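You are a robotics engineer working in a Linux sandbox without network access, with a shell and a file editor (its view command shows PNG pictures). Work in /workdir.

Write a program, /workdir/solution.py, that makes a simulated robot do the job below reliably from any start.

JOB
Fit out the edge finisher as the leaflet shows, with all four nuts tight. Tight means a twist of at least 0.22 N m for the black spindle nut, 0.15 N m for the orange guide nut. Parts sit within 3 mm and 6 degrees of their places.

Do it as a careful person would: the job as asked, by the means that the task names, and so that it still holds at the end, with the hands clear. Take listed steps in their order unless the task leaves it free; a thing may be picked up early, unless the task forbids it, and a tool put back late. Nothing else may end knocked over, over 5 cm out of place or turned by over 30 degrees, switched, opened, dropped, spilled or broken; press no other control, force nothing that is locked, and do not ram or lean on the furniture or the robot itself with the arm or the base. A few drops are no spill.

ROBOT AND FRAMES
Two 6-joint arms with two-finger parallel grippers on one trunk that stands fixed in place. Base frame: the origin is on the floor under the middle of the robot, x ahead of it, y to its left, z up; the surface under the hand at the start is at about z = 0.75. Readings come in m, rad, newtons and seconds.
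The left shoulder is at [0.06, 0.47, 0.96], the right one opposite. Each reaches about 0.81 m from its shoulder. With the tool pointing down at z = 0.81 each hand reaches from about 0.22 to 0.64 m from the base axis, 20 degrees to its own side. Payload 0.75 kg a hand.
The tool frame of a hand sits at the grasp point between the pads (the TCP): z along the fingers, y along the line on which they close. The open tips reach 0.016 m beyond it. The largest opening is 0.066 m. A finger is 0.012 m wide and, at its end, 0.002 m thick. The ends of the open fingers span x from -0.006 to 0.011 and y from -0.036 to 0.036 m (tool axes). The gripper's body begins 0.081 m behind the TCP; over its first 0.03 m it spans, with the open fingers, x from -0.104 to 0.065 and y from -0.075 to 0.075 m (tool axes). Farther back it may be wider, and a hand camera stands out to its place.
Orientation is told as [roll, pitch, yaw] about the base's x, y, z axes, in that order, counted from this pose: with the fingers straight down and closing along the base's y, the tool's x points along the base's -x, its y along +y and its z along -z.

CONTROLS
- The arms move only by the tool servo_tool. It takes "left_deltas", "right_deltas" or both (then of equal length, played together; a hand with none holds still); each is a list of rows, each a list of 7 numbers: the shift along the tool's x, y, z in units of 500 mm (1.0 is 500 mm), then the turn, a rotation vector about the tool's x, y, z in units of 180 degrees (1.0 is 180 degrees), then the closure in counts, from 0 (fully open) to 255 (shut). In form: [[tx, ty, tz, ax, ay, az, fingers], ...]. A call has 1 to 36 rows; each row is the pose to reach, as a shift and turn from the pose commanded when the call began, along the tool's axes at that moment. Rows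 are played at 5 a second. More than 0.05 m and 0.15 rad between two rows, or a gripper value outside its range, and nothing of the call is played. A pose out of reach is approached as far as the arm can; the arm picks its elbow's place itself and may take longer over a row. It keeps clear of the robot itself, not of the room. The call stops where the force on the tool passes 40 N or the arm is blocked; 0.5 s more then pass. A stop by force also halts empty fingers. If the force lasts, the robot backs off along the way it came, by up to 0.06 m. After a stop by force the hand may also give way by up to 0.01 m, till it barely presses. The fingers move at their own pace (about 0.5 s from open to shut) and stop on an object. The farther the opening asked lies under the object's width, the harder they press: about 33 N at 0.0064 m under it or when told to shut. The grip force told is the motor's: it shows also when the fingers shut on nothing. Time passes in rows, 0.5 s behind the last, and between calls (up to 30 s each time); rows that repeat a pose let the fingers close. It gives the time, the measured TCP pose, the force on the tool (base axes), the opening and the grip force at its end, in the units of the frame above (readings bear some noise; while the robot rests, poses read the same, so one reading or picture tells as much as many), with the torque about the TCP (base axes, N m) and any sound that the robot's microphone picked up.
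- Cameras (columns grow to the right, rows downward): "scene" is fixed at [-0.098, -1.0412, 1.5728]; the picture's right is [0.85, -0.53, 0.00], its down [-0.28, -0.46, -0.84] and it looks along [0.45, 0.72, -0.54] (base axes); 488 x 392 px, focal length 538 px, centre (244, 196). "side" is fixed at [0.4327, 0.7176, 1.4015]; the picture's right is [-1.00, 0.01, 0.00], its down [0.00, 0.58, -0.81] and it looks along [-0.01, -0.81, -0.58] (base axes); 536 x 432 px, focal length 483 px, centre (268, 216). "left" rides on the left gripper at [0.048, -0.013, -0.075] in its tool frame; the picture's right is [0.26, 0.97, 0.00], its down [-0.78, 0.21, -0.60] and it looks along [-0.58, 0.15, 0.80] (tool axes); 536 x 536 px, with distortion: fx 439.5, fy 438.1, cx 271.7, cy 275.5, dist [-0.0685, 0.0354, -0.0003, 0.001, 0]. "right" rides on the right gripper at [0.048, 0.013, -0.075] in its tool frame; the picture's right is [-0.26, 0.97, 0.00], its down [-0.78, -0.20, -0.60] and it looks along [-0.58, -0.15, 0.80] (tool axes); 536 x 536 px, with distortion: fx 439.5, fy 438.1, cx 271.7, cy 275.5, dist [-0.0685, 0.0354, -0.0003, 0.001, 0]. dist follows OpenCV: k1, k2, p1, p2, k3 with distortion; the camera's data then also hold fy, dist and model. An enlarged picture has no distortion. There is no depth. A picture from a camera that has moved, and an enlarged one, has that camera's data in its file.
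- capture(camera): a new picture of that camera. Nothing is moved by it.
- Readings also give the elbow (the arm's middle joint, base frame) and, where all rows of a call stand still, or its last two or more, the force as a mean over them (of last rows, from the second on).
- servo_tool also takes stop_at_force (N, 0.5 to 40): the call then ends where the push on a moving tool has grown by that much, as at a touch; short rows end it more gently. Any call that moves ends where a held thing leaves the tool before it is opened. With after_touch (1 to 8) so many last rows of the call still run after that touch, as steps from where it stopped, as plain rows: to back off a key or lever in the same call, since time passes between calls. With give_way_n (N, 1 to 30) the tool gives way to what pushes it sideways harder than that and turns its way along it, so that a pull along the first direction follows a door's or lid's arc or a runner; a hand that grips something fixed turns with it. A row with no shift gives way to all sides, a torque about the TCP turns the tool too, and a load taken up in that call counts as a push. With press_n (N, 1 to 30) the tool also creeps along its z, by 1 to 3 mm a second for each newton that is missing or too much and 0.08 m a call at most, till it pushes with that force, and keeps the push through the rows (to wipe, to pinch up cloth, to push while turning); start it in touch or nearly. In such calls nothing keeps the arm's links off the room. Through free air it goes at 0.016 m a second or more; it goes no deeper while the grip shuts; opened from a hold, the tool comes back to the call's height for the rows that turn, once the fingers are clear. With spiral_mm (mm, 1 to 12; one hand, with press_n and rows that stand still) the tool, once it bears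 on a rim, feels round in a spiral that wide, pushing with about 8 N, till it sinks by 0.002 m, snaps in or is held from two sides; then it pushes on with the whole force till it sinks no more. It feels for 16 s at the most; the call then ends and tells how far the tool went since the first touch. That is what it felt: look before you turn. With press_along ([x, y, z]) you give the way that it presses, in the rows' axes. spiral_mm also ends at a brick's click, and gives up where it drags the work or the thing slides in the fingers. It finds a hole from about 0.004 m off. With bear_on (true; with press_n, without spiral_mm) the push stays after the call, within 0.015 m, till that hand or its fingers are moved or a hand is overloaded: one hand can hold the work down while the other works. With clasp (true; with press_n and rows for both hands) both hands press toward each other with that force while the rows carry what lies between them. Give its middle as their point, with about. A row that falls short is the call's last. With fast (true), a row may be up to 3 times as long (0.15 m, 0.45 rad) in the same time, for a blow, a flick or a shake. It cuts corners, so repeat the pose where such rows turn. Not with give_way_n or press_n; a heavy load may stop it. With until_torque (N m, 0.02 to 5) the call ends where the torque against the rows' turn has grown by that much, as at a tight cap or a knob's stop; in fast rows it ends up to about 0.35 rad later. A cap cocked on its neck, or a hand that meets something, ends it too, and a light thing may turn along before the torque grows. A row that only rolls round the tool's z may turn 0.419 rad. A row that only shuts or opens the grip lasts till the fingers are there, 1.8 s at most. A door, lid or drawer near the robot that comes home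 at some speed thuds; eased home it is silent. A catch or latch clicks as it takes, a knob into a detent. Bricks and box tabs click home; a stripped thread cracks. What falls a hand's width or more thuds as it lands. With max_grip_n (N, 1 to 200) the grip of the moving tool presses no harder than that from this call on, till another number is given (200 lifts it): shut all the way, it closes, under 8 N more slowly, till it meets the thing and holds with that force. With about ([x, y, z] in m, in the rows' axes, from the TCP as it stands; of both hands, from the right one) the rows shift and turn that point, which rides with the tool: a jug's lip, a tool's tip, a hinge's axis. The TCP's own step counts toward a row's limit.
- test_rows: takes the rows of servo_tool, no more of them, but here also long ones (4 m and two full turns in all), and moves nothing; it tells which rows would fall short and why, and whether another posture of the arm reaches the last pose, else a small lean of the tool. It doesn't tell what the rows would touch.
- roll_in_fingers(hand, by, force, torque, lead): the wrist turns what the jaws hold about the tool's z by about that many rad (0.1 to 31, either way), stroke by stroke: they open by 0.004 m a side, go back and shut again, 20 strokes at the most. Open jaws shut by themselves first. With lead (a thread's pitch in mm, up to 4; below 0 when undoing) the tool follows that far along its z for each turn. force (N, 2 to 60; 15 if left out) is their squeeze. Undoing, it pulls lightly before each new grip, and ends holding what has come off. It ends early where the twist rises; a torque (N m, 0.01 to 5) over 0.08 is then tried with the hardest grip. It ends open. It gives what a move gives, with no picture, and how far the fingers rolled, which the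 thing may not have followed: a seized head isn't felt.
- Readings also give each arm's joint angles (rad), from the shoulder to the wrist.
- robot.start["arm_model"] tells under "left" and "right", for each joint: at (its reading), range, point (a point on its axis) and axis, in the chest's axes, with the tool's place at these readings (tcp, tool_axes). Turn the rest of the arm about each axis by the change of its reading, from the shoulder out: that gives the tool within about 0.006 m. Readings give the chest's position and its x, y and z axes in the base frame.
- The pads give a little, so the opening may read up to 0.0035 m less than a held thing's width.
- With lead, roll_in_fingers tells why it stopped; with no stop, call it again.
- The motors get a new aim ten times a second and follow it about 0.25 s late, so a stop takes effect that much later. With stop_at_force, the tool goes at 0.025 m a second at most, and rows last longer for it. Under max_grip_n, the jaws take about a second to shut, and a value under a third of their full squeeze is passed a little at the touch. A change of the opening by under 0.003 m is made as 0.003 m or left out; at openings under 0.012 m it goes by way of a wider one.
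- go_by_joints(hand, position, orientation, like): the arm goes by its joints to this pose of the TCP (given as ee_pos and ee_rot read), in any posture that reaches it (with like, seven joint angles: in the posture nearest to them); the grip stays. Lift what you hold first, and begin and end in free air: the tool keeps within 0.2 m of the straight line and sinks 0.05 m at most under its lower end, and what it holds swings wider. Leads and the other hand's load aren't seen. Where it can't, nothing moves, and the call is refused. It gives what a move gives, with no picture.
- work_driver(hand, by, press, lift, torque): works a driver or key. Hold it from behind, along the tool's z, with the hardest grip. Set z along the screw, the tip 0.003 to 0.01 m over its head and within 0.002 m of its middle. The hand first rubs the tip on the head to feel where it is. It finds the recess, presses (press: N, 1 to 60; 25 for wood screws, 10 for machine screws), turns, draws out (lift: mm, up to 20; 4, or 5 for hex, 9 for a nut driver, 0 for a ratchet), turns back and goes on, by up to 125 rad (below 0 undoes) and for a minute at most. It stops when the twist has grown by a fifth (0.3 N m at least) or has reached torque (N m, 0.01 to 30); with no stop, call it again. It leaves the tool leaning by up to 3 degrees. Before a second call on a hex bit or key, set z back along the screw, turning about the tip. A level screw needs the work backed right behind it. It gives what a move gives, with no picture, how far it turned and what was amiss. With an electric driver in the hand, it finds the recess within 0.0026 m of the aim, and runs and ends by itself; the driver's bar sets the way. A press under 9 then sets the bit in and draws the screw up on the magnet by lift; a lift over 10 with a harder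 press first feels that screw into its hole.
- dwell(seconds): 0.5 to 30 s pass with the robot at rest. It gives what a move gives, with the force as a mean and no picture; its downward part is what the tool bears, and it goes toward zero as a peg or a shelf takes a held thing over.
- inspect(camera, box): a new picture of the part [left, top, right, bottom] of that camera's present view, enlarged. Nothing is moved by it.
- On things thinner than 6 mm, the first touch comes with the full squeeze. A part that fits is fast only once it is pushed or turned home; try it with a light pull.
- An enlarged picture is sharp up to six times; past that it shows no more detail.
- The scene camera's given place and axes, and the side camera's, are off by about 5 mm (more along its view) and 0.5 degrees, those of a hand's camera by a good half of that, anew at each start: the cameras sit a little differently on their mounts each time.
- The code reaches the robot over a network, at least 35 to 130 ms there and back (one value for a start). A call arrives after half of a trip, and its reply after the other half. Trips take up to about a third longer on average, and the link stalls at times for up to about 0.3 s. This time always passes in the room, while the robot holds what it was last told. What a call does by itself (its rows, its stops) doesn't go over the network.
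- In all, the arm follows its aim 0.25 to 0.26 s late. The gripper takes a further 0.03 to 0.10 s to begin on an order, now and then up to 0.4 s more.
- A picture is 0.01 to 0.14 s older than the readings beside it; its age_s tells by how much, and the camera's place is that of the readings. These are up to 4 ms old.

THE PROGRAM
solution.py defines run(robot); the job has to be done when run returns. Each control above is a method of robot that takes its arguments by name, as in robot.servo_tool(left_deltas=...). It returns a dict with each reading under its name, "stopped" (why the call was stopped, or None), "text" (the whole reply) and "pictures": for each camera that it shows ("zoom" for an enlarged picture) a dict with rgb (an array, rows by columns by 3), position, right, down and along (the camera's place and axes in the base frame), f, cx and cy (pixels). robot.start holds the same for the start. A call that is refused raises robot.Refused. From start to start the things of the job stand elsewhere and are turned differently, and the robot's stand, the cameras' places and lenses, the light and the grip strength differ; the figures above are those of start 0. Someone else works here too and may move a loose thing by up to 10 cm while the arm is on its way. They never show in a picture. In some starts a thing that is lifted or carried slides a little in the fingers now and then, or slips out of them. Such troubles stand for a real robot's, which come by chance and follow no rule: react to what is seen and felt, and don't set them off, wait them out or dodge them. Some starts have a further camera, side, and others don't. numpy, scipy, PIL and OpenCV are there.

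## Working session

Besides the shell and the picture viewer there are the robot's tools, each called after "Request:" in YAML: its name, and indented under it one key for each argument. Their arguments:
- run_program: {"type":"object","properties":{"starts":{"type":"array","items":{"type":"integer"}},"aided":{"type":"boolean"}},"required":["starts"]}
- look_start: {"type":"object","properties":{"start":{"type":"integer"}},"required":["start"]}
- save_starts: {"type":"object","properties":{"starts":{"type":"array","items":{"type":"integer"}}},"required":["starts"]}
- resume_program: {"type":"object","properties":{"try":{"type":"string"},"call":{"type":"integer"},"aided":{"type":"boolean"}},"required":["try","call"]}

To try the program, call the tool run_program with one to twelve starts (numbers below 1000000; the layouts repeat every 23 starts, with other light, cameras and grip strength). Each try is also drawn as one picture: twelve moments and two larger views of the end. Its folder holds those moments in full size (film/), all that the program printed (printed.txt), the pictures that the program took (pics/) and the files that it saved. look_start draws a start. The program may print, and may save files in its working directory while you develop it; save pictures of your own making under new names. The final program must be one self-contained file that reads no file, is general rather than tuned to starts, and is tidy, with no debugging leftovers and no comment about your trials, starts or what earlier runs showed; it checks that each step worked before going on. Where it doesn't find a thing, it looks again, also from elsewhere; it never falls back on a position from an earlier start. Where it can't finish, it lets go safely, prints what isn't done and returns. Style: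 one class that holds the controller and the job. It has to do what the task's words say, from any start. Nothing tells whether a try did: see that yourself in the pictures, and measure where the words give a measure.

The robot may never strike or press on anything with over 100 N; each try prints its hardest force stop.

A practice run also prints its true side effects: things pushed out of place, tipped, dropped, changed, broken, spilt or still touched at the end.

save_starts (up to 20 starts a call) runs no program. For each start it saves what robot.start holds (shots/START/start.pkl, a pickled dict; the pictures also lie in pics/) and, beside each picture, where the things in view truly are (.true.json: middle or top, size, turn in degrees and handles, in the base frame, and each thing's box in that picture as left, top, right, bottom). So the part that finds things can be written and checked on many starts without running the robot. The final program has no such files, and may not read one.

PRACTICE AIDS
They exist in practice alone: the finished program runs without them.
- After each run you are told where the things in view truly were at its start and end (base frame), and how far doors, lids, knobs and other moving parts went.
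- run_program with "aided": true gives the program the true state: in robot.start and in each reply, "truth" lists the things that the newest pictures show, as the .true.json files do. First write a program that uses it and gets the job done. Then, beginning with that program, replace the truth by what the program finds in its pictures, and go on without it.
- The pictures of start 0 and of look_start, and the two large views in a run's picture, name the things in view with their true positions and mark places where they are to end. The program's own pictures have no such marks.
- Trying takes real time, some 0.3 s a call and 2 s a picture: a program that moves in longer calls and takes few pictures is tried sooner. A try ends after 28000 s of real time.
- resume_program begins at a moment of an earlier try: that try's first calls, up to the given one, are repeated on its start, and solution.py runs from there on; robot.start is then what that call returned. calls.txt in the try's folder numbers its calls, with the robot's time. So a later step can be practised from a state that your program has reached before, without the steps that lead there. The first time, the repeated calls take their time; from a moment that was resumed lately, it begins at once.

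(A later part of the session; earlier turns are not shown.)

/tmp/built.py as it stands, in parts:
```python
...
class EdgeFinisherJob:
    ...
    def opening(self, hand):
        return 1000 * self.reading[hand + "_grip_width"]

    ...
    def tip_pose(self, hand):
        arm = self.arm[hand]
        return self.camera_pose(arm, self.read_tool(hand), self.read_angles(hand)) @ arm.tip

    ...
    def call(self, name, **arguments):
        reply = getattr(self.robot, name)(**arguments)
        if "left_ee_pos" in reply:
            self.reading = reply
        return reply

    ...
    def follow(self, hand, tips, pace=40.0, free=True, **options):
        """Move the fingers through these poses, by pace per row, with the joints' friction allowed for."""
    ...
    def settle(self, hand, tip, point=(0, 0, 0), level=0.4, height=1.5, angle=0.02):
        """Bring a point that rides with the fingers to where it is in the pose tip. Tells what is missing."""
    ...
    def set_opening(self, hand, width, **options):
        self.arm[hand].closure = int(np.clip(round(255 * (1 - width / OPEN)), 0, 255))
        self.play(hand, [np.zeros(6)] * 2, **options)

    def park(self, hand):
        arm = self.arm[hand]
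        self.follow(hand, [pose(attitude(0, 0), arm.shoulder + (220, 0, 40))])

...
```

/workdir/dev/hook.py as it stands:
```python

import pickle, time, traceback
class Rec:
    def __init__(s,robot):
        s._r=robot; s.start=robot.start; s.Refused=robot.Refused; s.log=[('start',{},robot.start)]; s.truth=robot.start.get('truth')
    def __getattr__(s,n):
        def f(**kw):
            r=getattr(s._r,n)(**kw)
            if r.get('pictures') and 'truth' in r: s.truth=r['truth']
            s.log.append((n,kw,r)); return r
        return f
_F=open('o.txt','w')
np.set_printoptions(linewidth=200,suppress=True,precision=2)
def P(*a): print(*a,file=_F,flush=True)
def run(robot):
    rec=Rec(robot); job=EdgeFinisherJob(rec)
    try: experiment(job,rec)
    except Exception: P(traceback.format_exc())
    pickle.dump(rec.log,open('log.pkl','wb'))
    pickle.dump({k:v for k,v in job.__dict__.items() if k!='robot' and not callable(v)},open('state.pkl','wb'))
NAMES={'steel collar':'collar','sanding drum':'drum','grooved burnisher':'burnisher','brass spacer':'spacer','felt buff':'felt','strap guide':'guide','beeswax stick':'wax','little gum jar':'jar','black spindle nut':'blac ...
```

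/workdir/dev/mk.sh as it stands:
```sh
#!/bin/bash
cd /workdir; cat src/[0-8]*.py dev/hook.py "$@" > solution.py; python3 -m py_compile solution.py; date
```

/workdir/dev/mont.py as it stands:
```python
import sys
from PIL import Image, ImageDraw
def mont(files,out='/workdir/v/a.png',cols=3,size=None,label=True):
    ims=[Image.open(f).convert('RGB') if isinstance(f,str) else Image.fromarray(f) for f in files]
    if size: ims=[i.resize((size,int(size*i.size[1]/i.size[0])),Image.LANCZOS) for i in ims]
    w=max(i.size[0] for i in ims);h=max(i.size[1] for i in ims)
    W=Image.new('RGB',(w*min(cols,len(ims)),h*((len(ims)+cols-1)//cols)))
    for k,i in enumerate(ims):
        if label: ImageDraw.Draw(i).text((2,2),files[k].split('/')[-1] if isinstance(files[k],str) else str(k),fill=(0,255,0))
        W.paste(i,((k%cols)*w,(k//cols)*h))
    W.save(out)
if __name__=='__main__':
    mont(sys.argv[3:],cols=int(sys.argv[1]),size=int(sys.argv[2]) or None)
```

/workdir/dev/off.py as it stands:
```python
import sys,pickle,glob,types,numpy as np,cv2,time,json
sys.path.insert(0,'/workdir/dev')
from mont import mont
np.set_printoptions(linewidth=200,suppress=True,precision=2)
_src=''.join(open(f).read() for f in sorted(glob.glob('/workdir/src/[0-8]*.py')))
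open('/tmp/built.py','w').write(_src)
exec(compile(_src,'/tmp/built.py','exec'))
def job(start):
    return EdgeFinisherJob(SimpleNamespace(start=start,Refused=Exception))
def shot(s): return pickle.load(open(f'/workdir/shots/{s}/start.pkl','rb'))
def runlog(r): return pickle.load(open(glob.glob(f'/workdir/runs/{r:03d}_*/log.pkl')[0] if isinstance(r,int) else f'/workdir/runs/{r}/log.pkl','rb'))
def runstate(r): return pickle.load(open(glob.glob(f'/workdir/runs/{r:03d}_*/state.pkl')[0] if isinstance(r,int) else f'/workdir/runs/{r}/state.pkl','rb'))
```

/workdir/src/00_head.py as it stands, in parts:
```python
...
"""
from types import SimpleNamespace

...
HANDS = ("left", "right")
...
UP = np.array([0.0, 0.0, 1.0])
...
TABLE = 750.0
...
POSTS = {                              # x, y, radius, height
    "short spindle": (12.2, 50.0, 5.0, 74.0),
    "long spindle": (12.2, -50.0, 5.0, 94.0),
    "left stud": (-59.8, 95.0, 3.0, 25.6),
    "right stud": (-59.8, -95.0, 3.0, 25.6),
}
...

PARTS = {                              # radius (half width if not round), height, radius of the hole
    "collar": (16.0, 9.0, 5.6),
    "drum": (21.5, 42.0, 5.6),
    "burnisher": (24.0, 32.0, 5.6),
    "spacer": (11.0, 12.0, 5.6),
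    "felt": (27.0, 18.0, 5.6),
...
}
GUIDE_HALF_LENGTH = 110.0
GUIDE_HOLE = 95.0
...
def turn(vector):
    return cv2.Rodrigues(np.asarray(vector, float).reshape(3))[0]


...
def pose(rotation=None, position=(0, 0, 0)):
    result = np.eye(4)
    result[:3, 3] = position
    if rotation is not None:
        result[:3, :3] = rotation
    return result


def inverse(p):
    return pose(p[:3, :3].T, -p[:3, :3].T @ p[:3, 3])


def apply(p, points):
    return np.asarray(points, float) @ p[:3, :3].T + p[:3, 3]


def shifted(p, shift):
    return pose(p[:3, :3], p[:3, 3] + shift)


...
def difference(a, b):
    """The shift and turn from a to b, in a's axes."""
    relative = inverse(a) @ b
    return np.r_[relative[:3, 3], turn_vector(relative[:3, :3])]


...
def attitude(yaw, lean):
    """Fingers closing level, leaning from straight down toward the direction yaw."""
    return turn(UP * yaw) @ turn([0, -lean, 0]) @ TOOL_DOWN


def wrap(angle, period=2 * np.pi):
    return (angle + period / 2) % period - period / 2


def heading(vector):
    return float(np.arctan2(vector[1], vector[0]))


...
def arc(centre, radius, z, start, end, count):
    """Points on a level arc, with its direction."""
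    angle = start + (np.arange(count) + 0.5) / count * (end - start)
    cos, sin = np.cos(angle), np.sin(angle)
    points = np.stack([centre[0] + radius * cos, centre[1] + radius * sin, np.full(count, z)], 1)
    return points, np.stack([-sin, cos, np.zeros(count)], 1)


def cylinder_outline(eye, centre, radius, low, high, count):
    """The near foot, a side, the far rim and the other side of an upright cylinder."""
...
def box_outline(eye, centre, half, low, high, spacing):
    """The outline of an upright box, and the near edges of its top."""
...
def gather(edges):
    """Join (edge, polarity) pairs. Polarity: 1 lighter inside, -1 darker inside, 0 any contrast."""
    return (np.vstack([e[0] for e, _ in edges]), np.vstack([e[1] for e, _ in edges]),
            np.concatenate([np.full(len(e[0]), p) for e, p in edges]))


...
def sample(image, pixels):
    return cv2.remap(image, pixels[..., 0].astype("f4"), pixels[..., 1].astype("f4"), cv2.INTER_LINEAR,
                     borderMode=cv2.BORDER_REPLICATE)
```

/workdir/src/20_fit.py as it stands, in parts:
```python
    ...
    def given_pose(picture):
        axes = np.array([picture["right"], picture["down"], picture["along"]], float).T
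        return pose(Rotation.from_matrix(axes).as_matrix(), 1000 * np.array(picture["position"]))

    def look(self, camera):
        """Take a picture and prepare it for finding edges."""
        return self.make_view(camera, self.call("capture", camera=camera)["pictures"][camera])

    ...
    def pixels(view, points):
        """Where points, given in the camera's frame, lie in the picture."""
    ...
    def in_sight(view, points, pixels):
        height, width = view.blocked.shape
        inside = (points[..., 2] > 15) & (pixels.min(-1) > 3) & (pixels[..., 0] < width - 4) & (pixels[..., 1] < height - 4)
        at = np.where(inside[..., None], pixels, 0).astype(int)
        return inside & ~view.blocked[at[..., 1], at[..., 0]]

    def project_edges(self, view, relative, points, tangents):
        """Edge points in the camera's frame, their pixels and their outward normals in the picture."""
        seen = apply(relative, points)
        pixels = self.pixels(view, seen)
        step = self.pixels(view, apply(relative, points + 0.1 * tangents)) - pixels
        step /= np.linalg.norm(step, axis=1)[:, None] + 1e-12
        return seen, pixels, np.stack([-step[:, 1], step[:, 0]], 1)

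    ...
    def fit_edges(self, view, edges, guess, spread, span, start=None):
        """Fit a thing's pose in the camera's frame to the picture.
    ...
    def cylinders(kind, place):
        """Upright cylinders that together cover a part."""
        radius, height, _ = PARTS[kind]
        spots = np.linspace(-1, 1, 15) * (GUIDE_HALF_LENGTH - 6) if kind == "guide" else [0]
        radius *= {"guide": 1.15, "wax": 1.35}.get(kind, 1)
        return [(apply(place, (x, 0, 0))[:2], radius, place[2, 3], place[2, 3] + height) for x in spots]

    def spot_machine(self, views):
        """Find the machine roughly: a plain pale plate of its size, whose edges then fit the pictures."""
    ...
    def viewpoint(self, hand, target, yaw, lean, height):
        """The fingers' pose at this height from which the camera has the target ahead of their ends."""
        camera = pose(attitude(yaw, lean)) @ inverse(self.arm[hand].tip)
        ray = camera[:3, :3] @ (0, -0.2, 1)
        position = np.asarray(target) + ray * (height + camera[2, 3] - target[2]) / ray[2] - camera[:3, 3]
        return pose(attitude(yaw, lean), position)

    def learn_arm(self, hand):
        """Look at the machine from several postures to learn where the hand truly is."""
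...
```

```bash
cd /workdir; cat >> dev/hook.py <<'EOF'
def setup(j,hands=HANDS):
    for h in HANDS: j.park(h)
    j.machine=j.spot_machine([j.look(c) for c in ('scene','side')])
    for h in hands:
        j.learn_arm(h);j.park(h)
def T0(rec,kind,near=None):
    c=[t for t in rec.start['truth'] if NAMES.get(t['name'])==kind]
    if near is not None: c.sort(key=lambda t:np.linalg.norm(np.array(t['centre'][:2])*1000-near))
    return np.array([c[0]['centre'][0]*1000,c[0]['centre'][1]*1000,TABLE])
def ST(j,h,tag=''):
    r=j.reading;t=j.tip_pose(h)
    P(tag,'#%d'%(len(j.robot.log)-1),'tip',t[:3,3],'F',r[h+'_ft_force'],'T',r[h+'_torque'],'w %.1f'%j.opening(h),'g',r[h+'_grasp_force'],r.get('stopped') or '',r.get('sound') or '')
def TR(rec,kind,near):
    c=[t for t in rec.truth if NAMES.get(t['name'])==kind]
    c.sort(key=lambda t:np.linalg.norm(np.array(t['centre'][:2])*1000-near[:2]))
    return (c[0]['centre'],c[0]['yaw'],c[0]['tilt']) if c else None
EOF
cat > dev/x2.py <<'EOF'
def experiment(j,rec):
    setup(j)
    j.shots=[]
    for t in rec.start['truth']:
        k=NAMES.get(t['name'])
        if not k: continue
        p=np.array(t['centre'])*1000;p[2]=TABLE+PARTS[k][1]
        h=min(HANDS,key=lambda h:np.linalg.norm((p-j.arm[h].shoulder)[:2]));a=j.arm[h]
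        d=p-a.shoulder;yaw=heading(d);r=np.linalg.norm(d[:2])
        for lean,z in ((max(0,(r-560)/300),60),(max(0,(r-560)/300),20)):
            now=j.tip_pose(h)
            tip=j.viewpoint(h,p,yaw,lean,max(p[2]+z,812))
            if z==60: j.follow(h,[shifted(now,UP*(940-now[2,3])),shifted(tip,UP*(940-tip[2,3])),tip])
            else: j.follow(h,[tip])
            j.call('dwell',seconds=.5)
            v=j.look(h);px=j.pixels(v,apply(inverse(v.camera),p-UP*PARTS[k][1]/2));s=70 if z==60 else 100
            box=[int(np.clip(x,0,535)) for x in (px[0]-s,px[1]-s,px[0]+s,px[1]+s)]
            j.call('inspect',camera=h,box=box)
            j.shots.append((k,h,len(rec.log)-2,p,v.camera))
        now=j.tip_pose(h);j.follow(h,[shifted(now,UP*(940-now[2,3]))]);j.park(h)
EOF
dev/mk.sh dev/x2.py
```

```text
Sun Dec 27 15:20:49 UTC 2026
```

Request:
run_program:
  starts: [4]
  aided: true

```text
start 4: the program ran to its end; ended at 256 s after 212 calls; force stops 0; side effects: none; picture: runs/013_start4/film.png
truly, at the start (base frame, m): steel collar middle [0.292, 0.232, 0.754], turned 123.0 degrees; sanding drum middle [0.537, 0.274, 0.771], turned -158.0 degrees; steel collar middle [0.222, 0.315, 0.754], turned -121.0 degrees; steel collar middle [0.339, -0.15, 0.754], turned -97.0 degrees; grooved burnisher middle [0.336, 0.019, 0.766], turned 171.0 degrees; brass spacer middle [0.415, -0.317, 0.756], turned -12.0 degrees; felt buff middle [0.698, -0.209, 0.759], turned -83.0 degrees; steel collar middle [0.494, -0.183, 0.754], turned -91.0 degrees; strap guide middle [0.256, -0.13, 0.756], turned 92.0 degrees; beeswax stick middle [0.617, -0.217, 0.777], turned -55.0 degrees; little gum jar middle [0.344, 0.161, 0.77], turned 165.0 degrees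; black spindle nut middle [0.327, 0.358, 0.758], turned 0.0 degrees; orange guide nut middle [0.355, 0.227, 0.758], turned -11.0 degrees; black spindle nut middle [0.336, -0.271, 0.758], turned 46.0 degrees; orange guide nut middle [0.309, -0.072, 0.758], turned 13.0 degrees; leaflet middle [0.736, 0.085, 0.883], turned -89.0 degrees
truly, at the end (base frame, m): steel collar middle [0.292, 0.232, 0.754], turned 123.0 degrees; sanding drum middle [0.537, 0.274, 0.771], turned -158.0 degrees; steel collar middle [0.222, 0.315, 0.754], turned -121.0 degrees; steel collar middle [0.339, -0.15, 0.754], turned -97.0 degrees; grooved burnisher middle [0.336, 0.019, 0.766], turned 171.0 degrees; brass spacer middle [0.415, -0.317, 0.756], turned -12.0 degrees; felt buff middle [0.698, -0.209, 0.759], turned -83.0 degrees; steel collar middle [0.494, -0.183, 0.754], turned -91.0 degrees; strap guide middle [0.256, -0.13, 0.756], turned 92.0 degrees; beeswax stick middle [0.617, -0.217, 0.777], turned -55.0 degrees; little gum jar middle [0.344, 0.161, 0.77], turned 165.0 degrees; black spindle nut middle [0.327, 0.358, 0.758], turned 0.0 degrees; orange guide nut middle [0.355, 0.227, 0.758], turned -11.0 degrees; black spindle nut middle [0.336, -0.271, 0.758], turned 46.0 degrees; orange guide nut middle [0.309, -0.072, 0.758], turned 13.0 degrees; care tray middle [0.396, 0.5, 0.764], turned -90.0 degrees
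```

```bash
cd /workdir; R=$(ls -d runs/* | tail -1); cat $R/o.txt; ls $R/pics | grep zoom | grep png | wc -l; python3 dev/mont.py 5 320 $(ls $R/pics/*zoom*.png | awk 'NR%2==0')
```

```text
30
```

View /workdir/v/a.png

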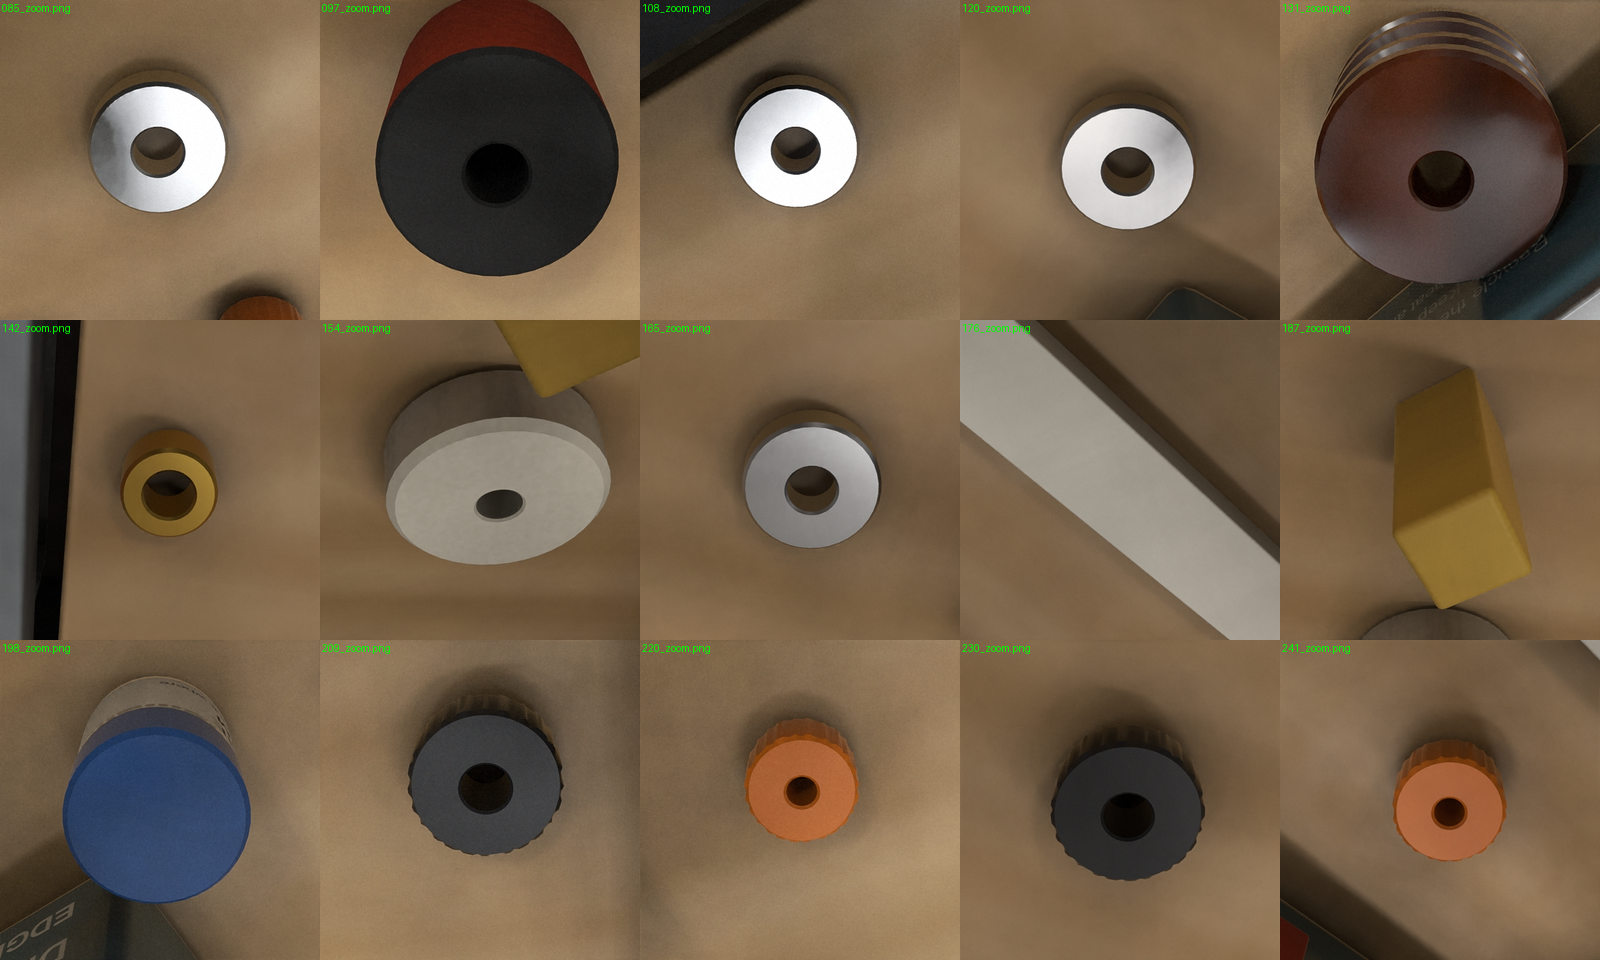

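```bash
cd /workdir; cat > dev/t2.py <<'EOF'
from off import *
L=runlog(13);S=runstate(13);j=job(L[0][2]);j.__dict__.update(S)
ims=[];seen=set()
for n,(k,h,i,p,cam) in enumerate(j.shots):
    if n%2==0 or k in('guide','wax') : continue
    if k in seen and k!='collar': continue
    seen.add(k)
    pic=L[i][2]['pictures'][h];z=L[i+1][2]['pictures']['zoom']
    corr=cam@inverse(j.given_pose(pic));zc=corr@j.given_pose(z)
    v=SimpleNamespace(picture=z)
    R=PARTS[k][0]
    # centre search: maximise radial gradient
    g=z['rgb'].astype('f4')
    ang=np.linspace(0,2*np.pi,180,endpoint=False);rr=np.arange(1,R+3,.1)
    def prof(c):
        P=c+rr[None,:,None]*np.stack([np.cos(ang),np.sin(ang),0*ang],1)[:,None]
        return sample(g,j.pixels(v,apply(inverse(zc),P)))
    best=None;c0=p.copy()
    for step in (.5,.1):
        for dx in np.arange(-5,6)*step:
            for dy in np.arange(-5,6)*step:
                c=c0+[dx,dy,0];pr=prof(c).mean(0);s=(np.diff(pr,axis=0)**2).sum()
                if best is None or s>best[0]:best=(s,c)
        c0=best[1]
    im=prof(c0);d=np.linalg.norm(im[:,2:]-im[:,:-2],axis=2);m=np.median(d,0)
    pk=[(round(rr[a+1],1),round(float(m[a]),0)) for a in range(1,len(m)-1) if m[a]>m[a-1] and m[a]>=m[a+1] and m[a]>.2*m.max()]
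    print(k,h,(c0-p)[:2],[(float(a),b) for a,b in pk])
    o=np.zeros((180,300,3),'u1');o[:,:im.shape[1]]=np.clip(16*np.sqrt(im),0,255)[:,:300];o[::3,40::50]=(0,255,0);ims.append(cv2.resize(o,(600,240)))
mont(ims,cols=3)
EOF
python3 dev/t2.py
```

```text
collar left [-3.   1.6] [(1.2, 3.0), (1.4, 4.0), (1.9, 4.0), (2.3, 4.0), (2.6, 4.0), (2.9, 4.0), (3.7, 4.0), (4.1, 4.0), (4.5, 5.0), (4.8, 5.0), (5.0, 5.0), (5.3, 4.0), (5.6, 4.0), (5.8, 4.0), (6.1, 3.0), (6.6, 3.0), (6.9, 3.0), (7.5, 4.0), (7.7, 3.0), (8.1, 3.0), (8.3, 3.0), (8.7, 2.0), (8.9, 2.0), (9.3, 3.0), (9.6, 3.0), (9.8, 3.0), (10.2, 3.0), (10.4, 3.0), (11.0, 3.0), (11.2, 3.0), (11.4, 3.0), (11.6, 3.0), (12.0, 3.0), (12.3, 2.0), (12.5, 2.0), (12.8, 3.0), (13.0, 2.0), (13.4, 3.0), (13.9, 4.0), (14.1, 4.0), (14.3, 4.0), (14.6, 3.0), (14.8, 3.0), (15.0, 4.0), (15.2, 3.0), (15.6, 4.0), (16.0, 4.0), (16.3, 5.0), (16.6, 5.0), (16.9, 4.0), (17.2, 4.0), (17.7, 4.0), (18.0, 3.0), (18.5, 3.0)]
drum left [-3.   2.8] [(1.3, 3.0), (1.6, 3.0), (1.8, 4.0), (2.1, 4.0), (2.6, 3.0), (2.8, 4.0), (3.0, 4.0), (3.5, 4.0), (3.9, 3.0), (4.1, 3.0), (4.3, 3.0), (4.5, 3.0), (4.7, 3.0), (5.0, 3.0), (5.3, 3.0), (5.5, 3.0), (5.8, 3.0), (6.1, 3.0), (6.4, 3.0), (6.7, 3.0), (7.1, 3.0), (7.4, 3.0), (7.6, 3.0), (7.8, 3.0), (8.3, 3.0), (8.6, 3.0), (8.9, 4.0), (9.3, 3.0), (9.5, 3.0), (9.8, 3.0), (10.0, 3.0), (10.3, 3.0), (10.5, 3.0), (10.7, 3.0), (11.0, 3.0), (11.2, 3.0), (11.6, 3.0), (11.9, 3.0), (12.2, 3.0), (12.4, 3.0), (12.6, 3.0), (12.9, 3.0), (13.1, 3.0), (13.4, 3.0), (13.8, 3.0), (14.0, 3.0), (14.3, 3.0), (14.5, 3.0), (15.1, 3.0), (15.4, 3.0), (16.0, 3.0), (16.3, 3.0), (16.6, 3.0), (16.8, 4.0), (17.1, 4.0), (17.5, 4.0), (17.8, 3.0), (18.3, 4.0), (18.6, 4.0), (18.8, 3.0), (19.5, 3.0), (19.8, 4.0), (20.1, 4.0), (20.5, 3.0), (20.7, 3.0), (21.1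, 3.0), (21.4, 3.0), (21.6, 3.0), (21.8, 3.0), (22.0, 3.0), (22.4, 3.0), (22.6, 3.0), (22.8, 4.0), (23.2, 3.0), (23.5, 4.0), (23.8, 4.0)]
collar left [-3.   0.8] [(1.2, 3.0), (1.4, 3.0), (1.7, 3.0), (2.3, 4.0), (2.6, 4.0), (3.1, 5.0), (3.3, 5.0), (3.5, 5.0), (3.9, 6.0), (4.2, 5.0), (4.5, 4.0), (4.7, 4.0), (5.2, 3.0), (5.5, 3.0), (6.1, 2.0), (6.4, 2.0), (6.6, 2.0), (6.9, 2.0), (7.3, 2.0), (7.6, 2.0), (7.9, 2.0), (8.1, 2.0), (8.3, 2.0), (8.7, 2.0), (9.2, 2.0), (9.6, 2.0), (9.9, 2.0), (10.5, 2.0), (10.7, 2.0), (11.3, 2.0), (11.5, 2.0), (11.8, 2.0), (12.1, 2.0), (12.4, 2.0), (13.1, 3.0), (13.6, 3.0), (13.9, 3.0), (14.1, 3.0), (14.5, 3.0), (14.8, 3.0), (15.2, 3.0), (15.4, 3.0), (15.7, 3.0), (16.2, 4.0), (16.9, 3.0), (17.2, 4.0), (17.4, 4.0), (18.0, 3.0), (18.2, 3.0), (18.5, 4.0)]
collar right [-0.9  1.1] [(6.2, 193.0), (15.0, 170.0)]
burnisher left [-2.7  2.1] [(6.2, 62.0), (22.7, 32.0)]
spacer right [0.1 1.7] [(6.2, 83.0), (10.1, 66.0)]
felt right [-2.6  3. ] [(6.1, 33.0), (24.4, 31.0)]
collar right [-1.1  2.2] [(6.2, 100.0), (15.0, 85.0)]
jar left [-3.  3.] [(1.3, 4.0), (2.0, 3.0), (2.4, 3.0), (2.7, 3.0), (3.1, 3.0), (3.4, 3.0), (3.6, 3.0), (3.9, 3.0), (4.3, 3.0), (4.5, 3.0), (4.7, 3.0), (5.0, 3.0), (5.2, 3.0), (5.6, 4.0), (6.1, 3.0), (6.3, 3.0), (6.6, 3.0), (6.9, 3.0), (7.1, 3.0), (7.3, 3.0), (7.6, 3.0), (7.8, 3.0), (8.0, 3.0), (8.4, 3.0), (8.6, 3.0), (9.1, 3.0), (9.3, 3.0), (9.6, 3.0), (9.9, 3.0), (10.3, 3.0), (10.5, 3.0), (10.7, 3.0), (11.0, 3.0), (11.3, 3.0), (11.5, 3.0), (11.8, 3.0), (12.5, 3.0), (13.0, 3.0), (13.2, 3.0), (13.5, 3.0), (14.0, 4.0), (14.2, 4.0), (14.6, 4.0), (15.0, 5.0), (15.5, 4.0), (16.0, 4.0), (16.4, 4.0), (16.9, 4.0), (17.2, 4.0), (17.6, 4.0), (18.0, 4.0), (18.2, 4.0), (18.5, 4.0), (18.7, 4.0), (19.0, 4.0), (19.2, 3.0), (19.4, 3.0), (19.7, 3.0)]
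black nut left [-3.  -0.4] [(1.3, 4.0), (1.6, 5.0), (2.0, 3.0), (2.4, 3.0), (2.8, 3.0), (3.1, 3.0), (3.3, 3.0), (3.7, 3.0), (4.1, 3.0), (4.3, 3.0), (4.8, 3.0), (5.0, 3.0), (5.2, 3.0), (5.5, 3.0), (5.7, 3.0), (5.9, 3.0), (6.5, 3.0), (6.7, 3.0), (6.9, 3.0), (7.3, 3.0), (7.5, 3.0), (7.8, 3.0), (8.0, 3.0), (8.5, 3.0), (8.7, 3.0), (9.0, 3.0), (9.2, 3.0), (9.5, 3.0), (9.7, 3.0), (10.0, 3.0), (10.2, 3.0), (10.6, 3.0), (10.8, 3.0), (11.1, 3.0), (11.3, 3.0), (11.7, 4.0), (11.9, 4.0), (12.1, 4.0), (12.3, 4.0), (12.7, 3.0), (12.9, 3.0), (13.1, 3.0), (13.5, 3.0), (13.8, 3.0), (14.0, 3.0), (14.2, 3.0), (14.4, 3.0), (14.9, 3.0), (15.2, 3.0), (15.5, 3.0), (15.8, 3.0), (16.3, 3.0), (16.7, 3.0), (17.0, 3.0), (17.3, 3.0), (17.8, 3.0), (18.1, 3.0), (18.3, 3.0), (18.7, 3.0), (18.9, 3.0), (19.4, 3.0)]
orange nut left [-3.   2.5] [(1.5, 4.0), (1.8, 5.0), (2.0, 4.0), (2.2, 4.0), (2.4, 4.0), (2.6, 4.0), (2.8, 4.0), (3.2, 4.0), (3.5, 4.0), (4.0, 3.0), (4.3, 3.0), (4.5, 3.0), (4.8, 3.0), (5.1, 4.0), (5.4, 4.0), (5.6, 4.0), (5.9, 4.0), (6.2, 3.0), (6.7, 3.0), (7.1, 3.0), (7.3, 3.0), (7.8, 3.0), (8.0, 3.0), (8.5, 3.0), (8.7, 3.0), (8.9, 3.0), (9.1, 4.0), (9.6, 4.0), (9.8, 4.0), (10.0, 4.0), (10.4, 4.0), (10.8, 3.0), (11.1, 4.0), (11.4, 4.0), (11.8, 3.0), (12.1, 4.0), (12.3, 4.0), (12.5, 4.0), (12.7, 4.0), (13.1, 4.0), (13.6, 4.0), (14.0, 3.0), (14.4, 4.0), (14.6, 4.0), (14.9, 4.0), (15.1, 4.0)]
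```

View /workdir/v/a.png

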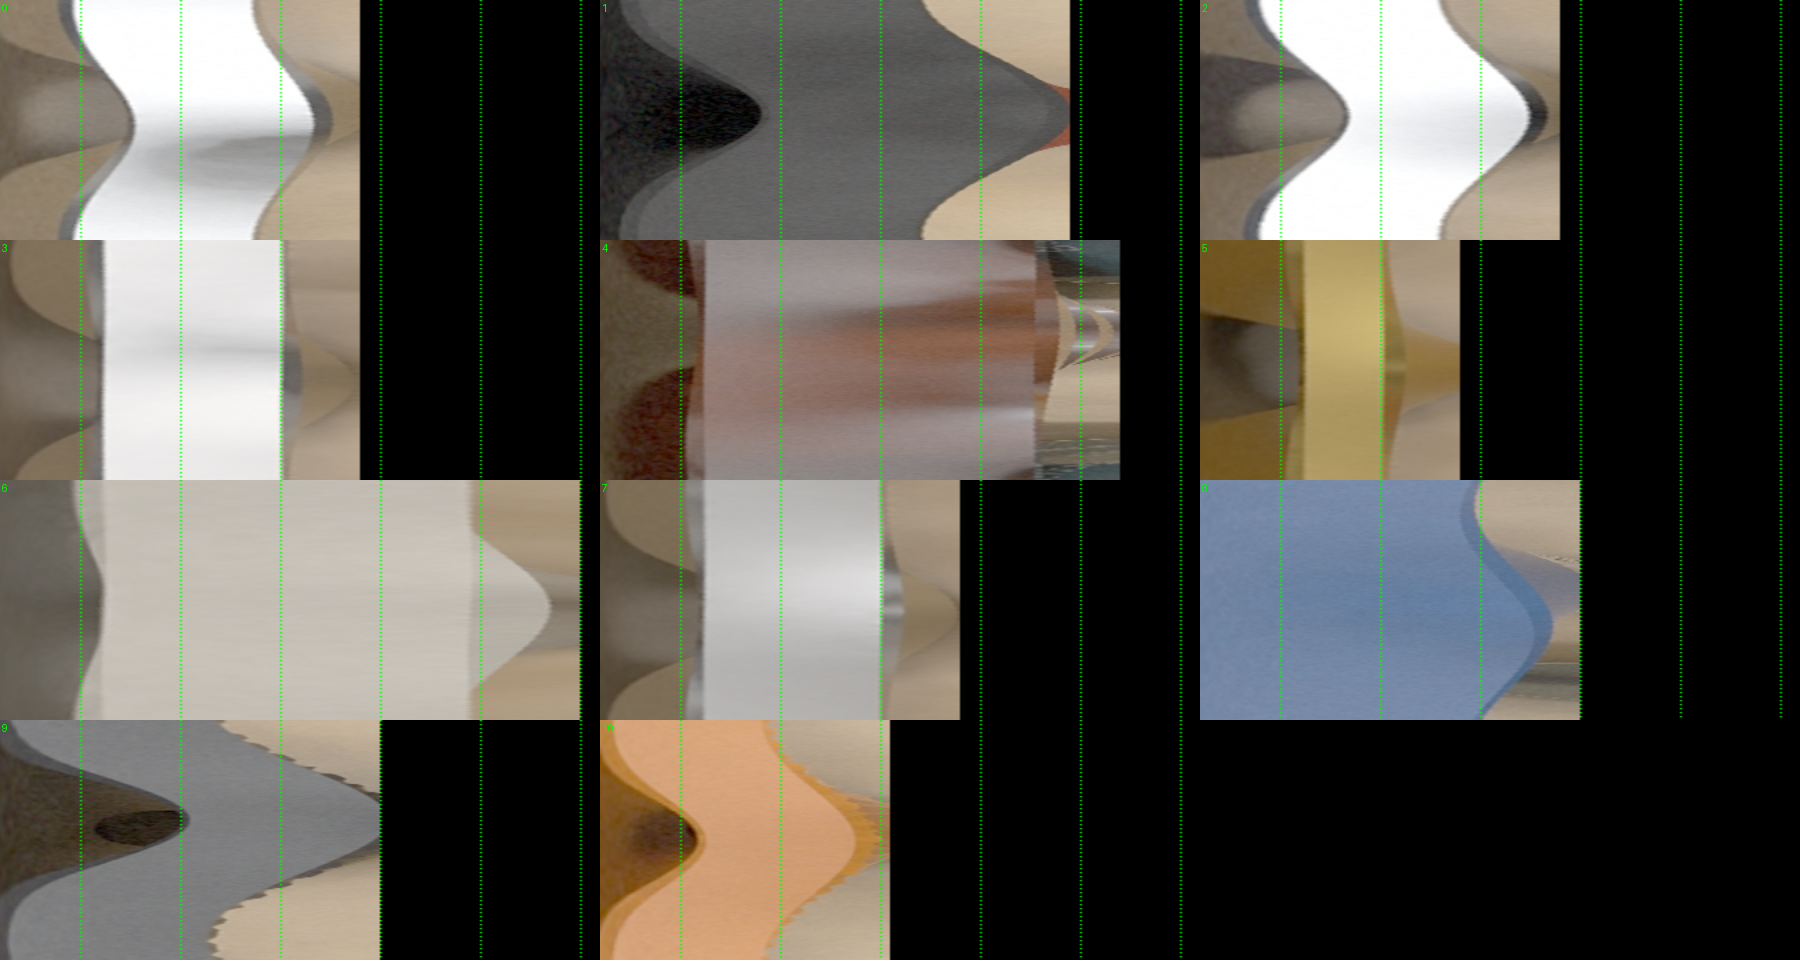

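```bash
cd /workdir; sed -i 's/for step in (.5,.1):/for step in (1.5,.4,.1):/; s/m\[a\]>.2\*m.max()/m[a]>max(8,.2*m.max())/; s/if k in seen and k!=.collar.: continue/pass/' dev/t2.py; python3 dev/t2.py
```

```text
collar left [-4.5  1.4] [(6.2, 235.0), (15.1, 190.0)]
drum left [-6.7  3.4] [(20.8, 112.0)]
collar left [-5.2  1. ] [(6.2, 245.0), (15.1, 203.0)]
collar right [-0.9  1.1] [(6.2, 193.0), (15.0, 170.0)]
burnisher left [-2.7  2.1] [(6.2, 62.0), (22.7, 32.0)]
spacer right [0.1 1.7] [(6.2, 83.0), (10.1, 66.0)]
felt right [-3.4  2.9] [(5.5, 86.0)]
collar right [-1.1  2.2] [(6.2, 100.0), (15.0, 85.0)]
jar left [-4.5  1.8] [(16.7, 33.0)]
black nut left [-6.9  1.9] [(5.9, 61.0), (15.9, 49.0)]
orange nut left [-5.5  2.5] [(3.3, 64.0), (3.8, 26.0), (4.0, 31.0), (11.3, 27.0), (12.2, 16.0)]
black nut right [-0.9  1. ] [(5.9, 33.0), (15.8, 28.0)]
orange nut right [-2.   0.4] [(3.2, 23.0), (3.4, 33.0), (3.9, 58.0), (11.4, 60.0)]
```

View /workdir/v/a.png

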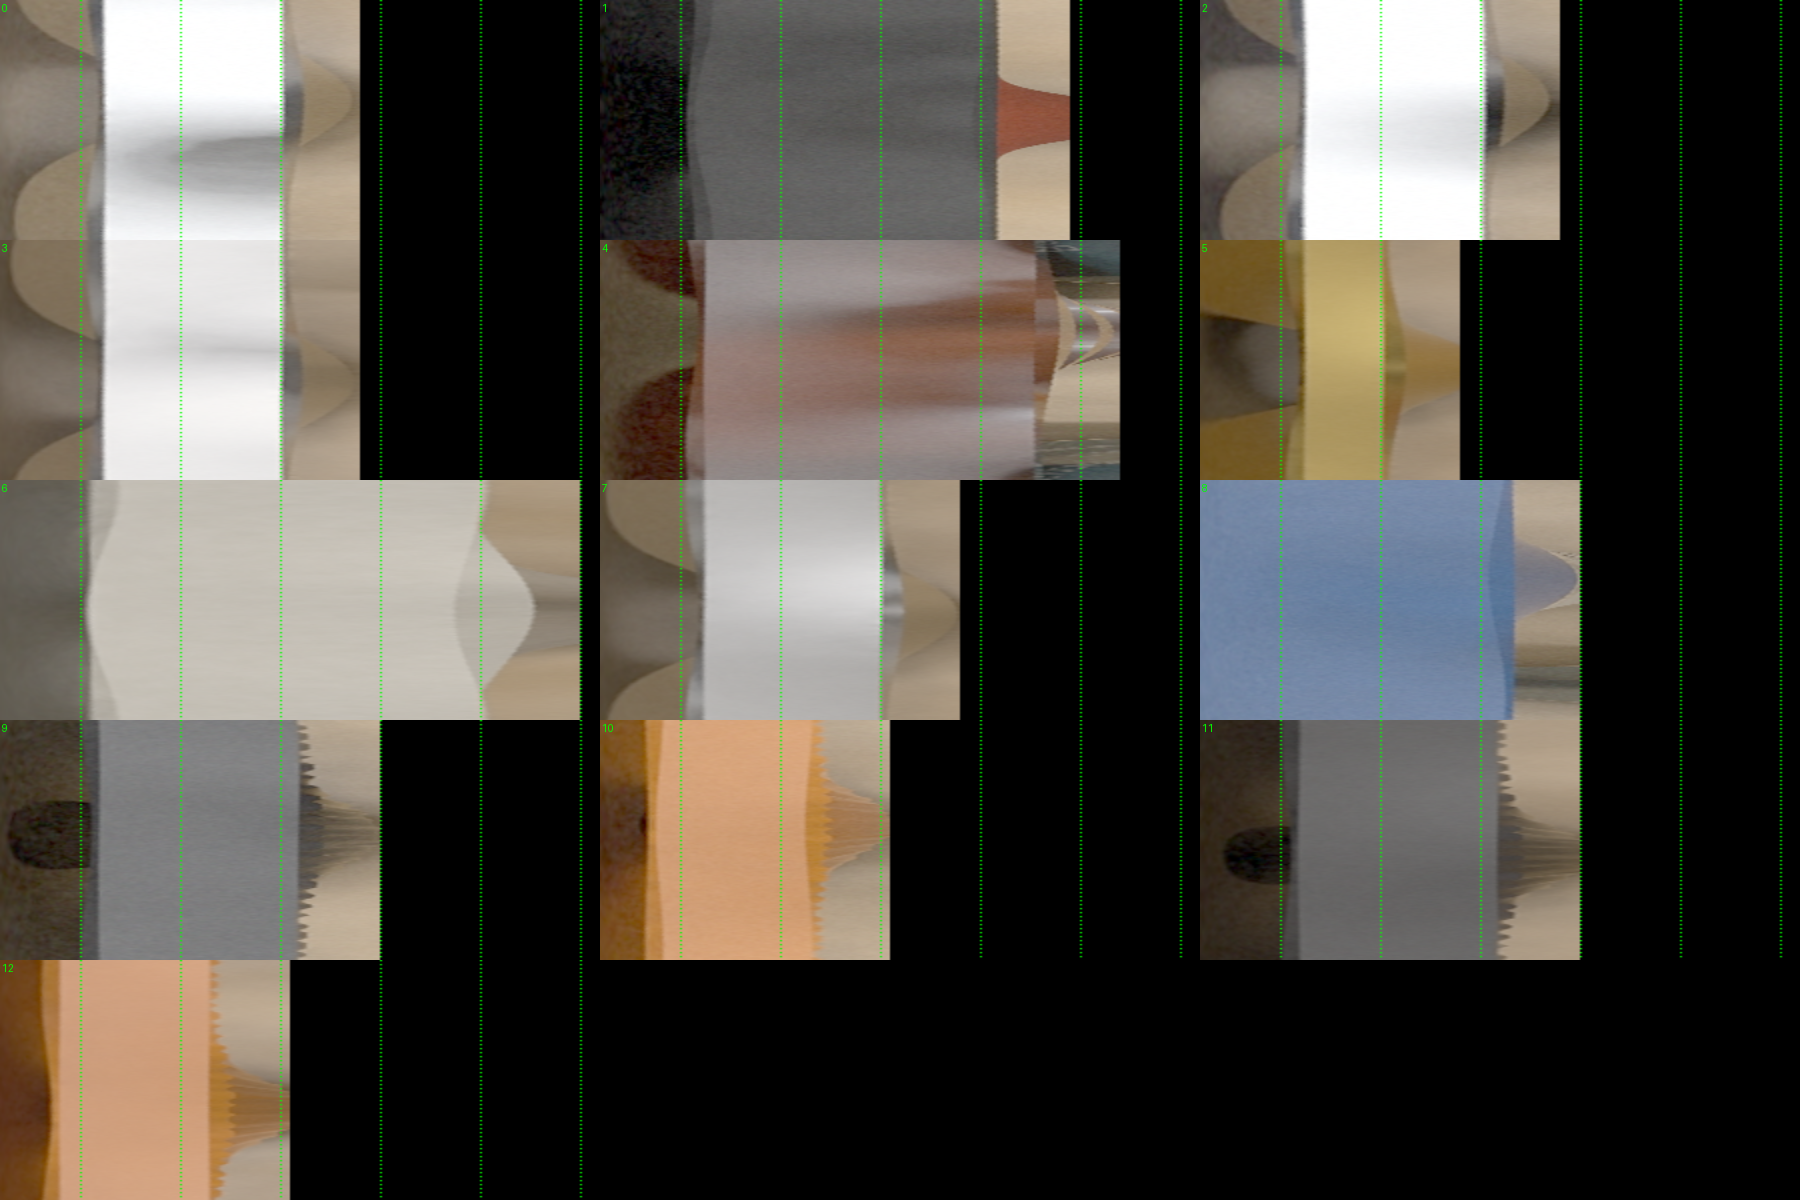

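```bash
cd /workdir; python3 - <<'EOF'
p='/workdir/src/00_head.py';s=open(p).read()
a=s.index("PARTS = {");b=s.index("GUIDE_HALF_LENGTH")
s=s[:a]+'''# A part's frame lies in the middle of its underside. Radius: half the width if it is not round.
# Rim: the edge of its top that shows best, and its drop below the top. Mouth: the radius of its hole.
Shape = namedtuple("Shape", "radius height rim drop mouth")
PARTS = {
    "collar": Shape(16.0, 9.0, 15.05, 0.0, 6.2),
    "drum": Shape(21.5, 42.0, 20.9, 1.1, 6.2),
    "burnisher": Shape(24.0, 32.0, 22.7, 0.0, 6.2),
    "spacer": Shape(11.0, 12.0, 10.1, 0.0, 6.2),
    "felt": Shape(27.0, 18.0, 27.0, 2.5, 5.8),
    "black nut": Shape(17.0, 16.0, 15.9, 0.0, 5.9),
    "orange nut": Shape(12.5, 16.0, 11.4, 0.0, 3.9),
    "jar": Shape(17.0, 40.0, 17.0, 1.0, 0.0),
    "wax": Shape(10.0, 55.0, 10.0, 0.5, 0.0),
    "guide": Shape(12.0, 12.0, 12.0, 0.5, 4.0),
}
'''+s[b:]
s=s.replace("from types import","from collections import namedtuple\nfrom types import")
open(p,'w').write(s)
p='/workdir/src/20_fit.py';s=open(p).read()
s=s.replace("radius, height, _ = PARTS[kind]","radius, height = PARTS[kind][:2]")
open(p,'w').write(s)
EOF
cat > src/30_parts.py <<'EOF'

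    # ----------------------------------------------------------------------------------------- parts

    @staticmethod
    def part_edges(kind, eye):
        """The edges of a part that show from this place in its frame."""
        shape = PARTS[kind]
        top, middle = shape.height - shape.drop, np.zeros(2)
        if kind in ("wax", "guide"):
            half = (GUIDE_HALF_LENGTH if kind == "guide" else shape.radius - 0.2, shape.radius - 0.2)
            edges = sum(box_outline(eye, middle, half, 0.3, top, 3 if kind == "guide" else 1.5), [])
            holes = [(side * GUIDE_HOLE, 0) for side in (1, -1) if kind == "guide"]
        else:
            edges = [arc(middle, shape.rim, top, 0, 2 * np.pi, 60)]
            if shape.height > 17:
                foot, first, _, second = cylinder_outline(eye, middle, shape.radius - 0.2, 1.5, top - 1, 12)
                edges += [foot, first, second]
            holes = [middle] if shape.mouth else []
        edges += [arc(hole, shape.mouth, shape.height, 0, 2 * np.pi, 24) for hole in holes]
        return gather([(edge, 0) for edge in edges])

    def fit_part(self, view, kind, relative, spread, span):
        return self.fit_edges(view, lambda eye: self.part_edges(kind, eye), relative, spread, span)
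EOF
cat >> dev/hook.py <<'EOF'
def overlay(j,view,rel,edges,name,scale=2):
    pts,tan,pol=edges(inverse(rel)[:3,3]);seen,px,n=j.project_edges(view,rel,pts,tan);ok=j.in_sight(view,seen,px)
    im=cv2.resize(view.rgb.astype('u1'),None,fx=scale,fy=scale,interpolation=cv2.INTER_CUBIC)
    for p in px[ok]: cv2.circle(im,tuple(((p+.5)*scale).astype(int).tolist()),1,(0,255,0),-1)
    if name: cv2.imwrite(name,im[...,::-1])
    return im
EOF
cat > dev/x3.py <<'EOF'
def rise(j,h,z=930):
    now=j.tip_pose(h);j.follow(h,[shifted(now,UP*(z-now[2,3]))])
def tilt(p): return np.degrees(p[:2,2])
def xpick(j,rec,h,kind,near,yaw,lean,zg):
    sh=PARTS[kind];p=T0(rec,kind,near);R=attitude(yaw,lean)
    j.arm[h].closure=int(255*(1-min(66,2*sh.radius+16)/66))
    hov=pose(R,p+UP*(max(sh.height+12,30)))
    j.follow(h,[shifted(hov,UP*(930-hov[2,3])),hov],pace=30);j.call('dwell',seconds=.5)
    v=j.look(h);f=j.fit_part(v,kind,inverse(v.camera)@pose(None,p),[6,6,3,.01,.01,.001],30);part=v.camera@f.pose
    P('=====',kind,h,'lean',lean,'seen',part[:3,3]-p,'share %.2f'%f.share)
    overlay(j,v,f.pose,lambda e:j.part_edges(kind,e),'o_%03d.png'%len(rec.log))
    part=pose(None,part[:3,3])
    g=pose(R,part[:3,3]+UP*(sh.height/2)+R[:,2]*(sh.height/2-zg)/np.cos(lean))
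    j.follow(h,[shifted(g,UP*12)],pace=10);j.settle(h,shifted(g,UP*12),level=1,height=3)
    j.follow(h,[g],pace=5);e=j.settle(h,g,height=.8,level=.6);P('grasp err',e);ST(j,h,'before')
    j.set_opening(h,0);ST(j,h,'shut')
    held=inverse(j.tip_pose(h))@part
    def inhand(tag):
        nonlocal held
        v=j.look(h);f=j.fit_part(v,kind,j.arm[h].tip@held,[2,2,2,.05,.05,.001],9)
        new=inverse(j.arm[h].tip)@f.pose;d=difference(held,new);held=new;w=j.tip_pose(h)@held
        P(tag,'change',d[:3],np.degrees(d[3:5]),'share %.2f'%f.share,'tilt',tilt(w),'centre in tip',apply(held,UP*sh.height/2),TR(rec,kind,w[:3,3]))
        overlay(j,v,f.pose,lambda e:j.part_edges(kind,e),'o_%03d.png'%len(rec.log));return v,held
    inhand('gripped');rise(j,h);ST(j,h,'lifted');inhand('lifted')
    return inhand
def xplace(j,rec,h,kind,inhand,post,seat,yaw,off=(0,0),release=True):
    sh=PARTS[kind];x,y,r,H=POSTS[post]
    def target(held,z):
        now=j.tip_pose(h);w=now@held
        ax=np.cross(w[:3,2],UP);R=turn(ax)@now[:3,:3];R=turn(UP*wrap(yaw-heading(R[:,1])+np.pi/2))@R
        return pose(R,apply(j.machine,(x+off[0],y+off[1],z))-R@held[:3,3])
    v,held=inhand('carry');t=target(held,H+8)
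    j.follow(h,[shifted(t,UP*max(0,930-t[2,3])),t],pace=30);j.settle(h,t,held[:3,3],level=1,height=2)
    v,held=inhand('hover')
    w=inverse(j.machine)@j.tip_pose(h)@held
    j.fitted.append(SimpleNamespace(kind=kind,seat=w))
    f=j.fit_edges(v,j.machine_edges,inverse(v.camera)@j.machine,[2,2,2,.01,.01,.01],9);m=v.camera@f.pose
    overlay(j,v,f.pose,j.machine_edges,'o_%03dm.png'%len(rec.log));j.fitted.pop()
    P('machine local',apply(m,(x,y,H))-apply(j.machine,(x,y,H)),np.degrees(difference(j.machine,m)[3:]),'share %.2f %d'%(f.share,f.support))
    t=target(held,H+3);P('settled',j.settle(h,t,held[:3,3],level=.3,height=1));ST(j,h,'over')
    def rep(tag):
        w=inverse(j.machine)@j.tip_pose(h)@held;ST(j,h,'%s part %s tilt %s'%(tag,w[:3,3]-(x,y,0),tilt(w)));return w[2,3]
    z=H+3
    for k in range(3):
        j.follow(h,[shifted(t,UP*(-4*(k+1)))],pace=3,free=False);rep('down')
    v,held=inhand('entered')
    if not release: return held
    j.follow(h,[shifted(t,UP*(seat+2-H-3))],pace=6,free=False);rep('low');v,held=inhand('low')
    j.set_opening(h,min(66,2*sh.radius+10));rep('open');rise(j,h);j.look(h);P(TR(rec,kind,apply(j.machine,(x,y,0))))
    j.fitted.append(SimpleNamespace(kind=kind,seat=pose(None,(x,y,seat))))
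def experiment(j,rec):
    setup(j,['left']);h='left'
    yaw=heading(apply(j.machine,(12,50,0))-j.arm[h].shoulder)
    for kind,near,pyaw,lean,zg,seat in (('collar',(292,232),-.8,.35,3,0),('drum',(537,274),-.4,.35,15,9),('collar',(222,315),-.8,0,2,51)):
        ih=xpick(j,rec,h,kind,near,pyaw,lean,zg);xplace(j,rec,h,kind,ih,'short spindle',seat,yaw)
    ih=xpick(j,rec,h,'black nut',(327,358),-.4,0,4);xplace(j,rec,h,'black nut',ih,'short spindle',60,yaw,release=False)
    j.call('inspect',camera='side',box=[220,150,320,250])
EOF
dev/mk.sh dev/x3.py
```

```text
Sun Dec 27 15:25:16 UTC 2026
```

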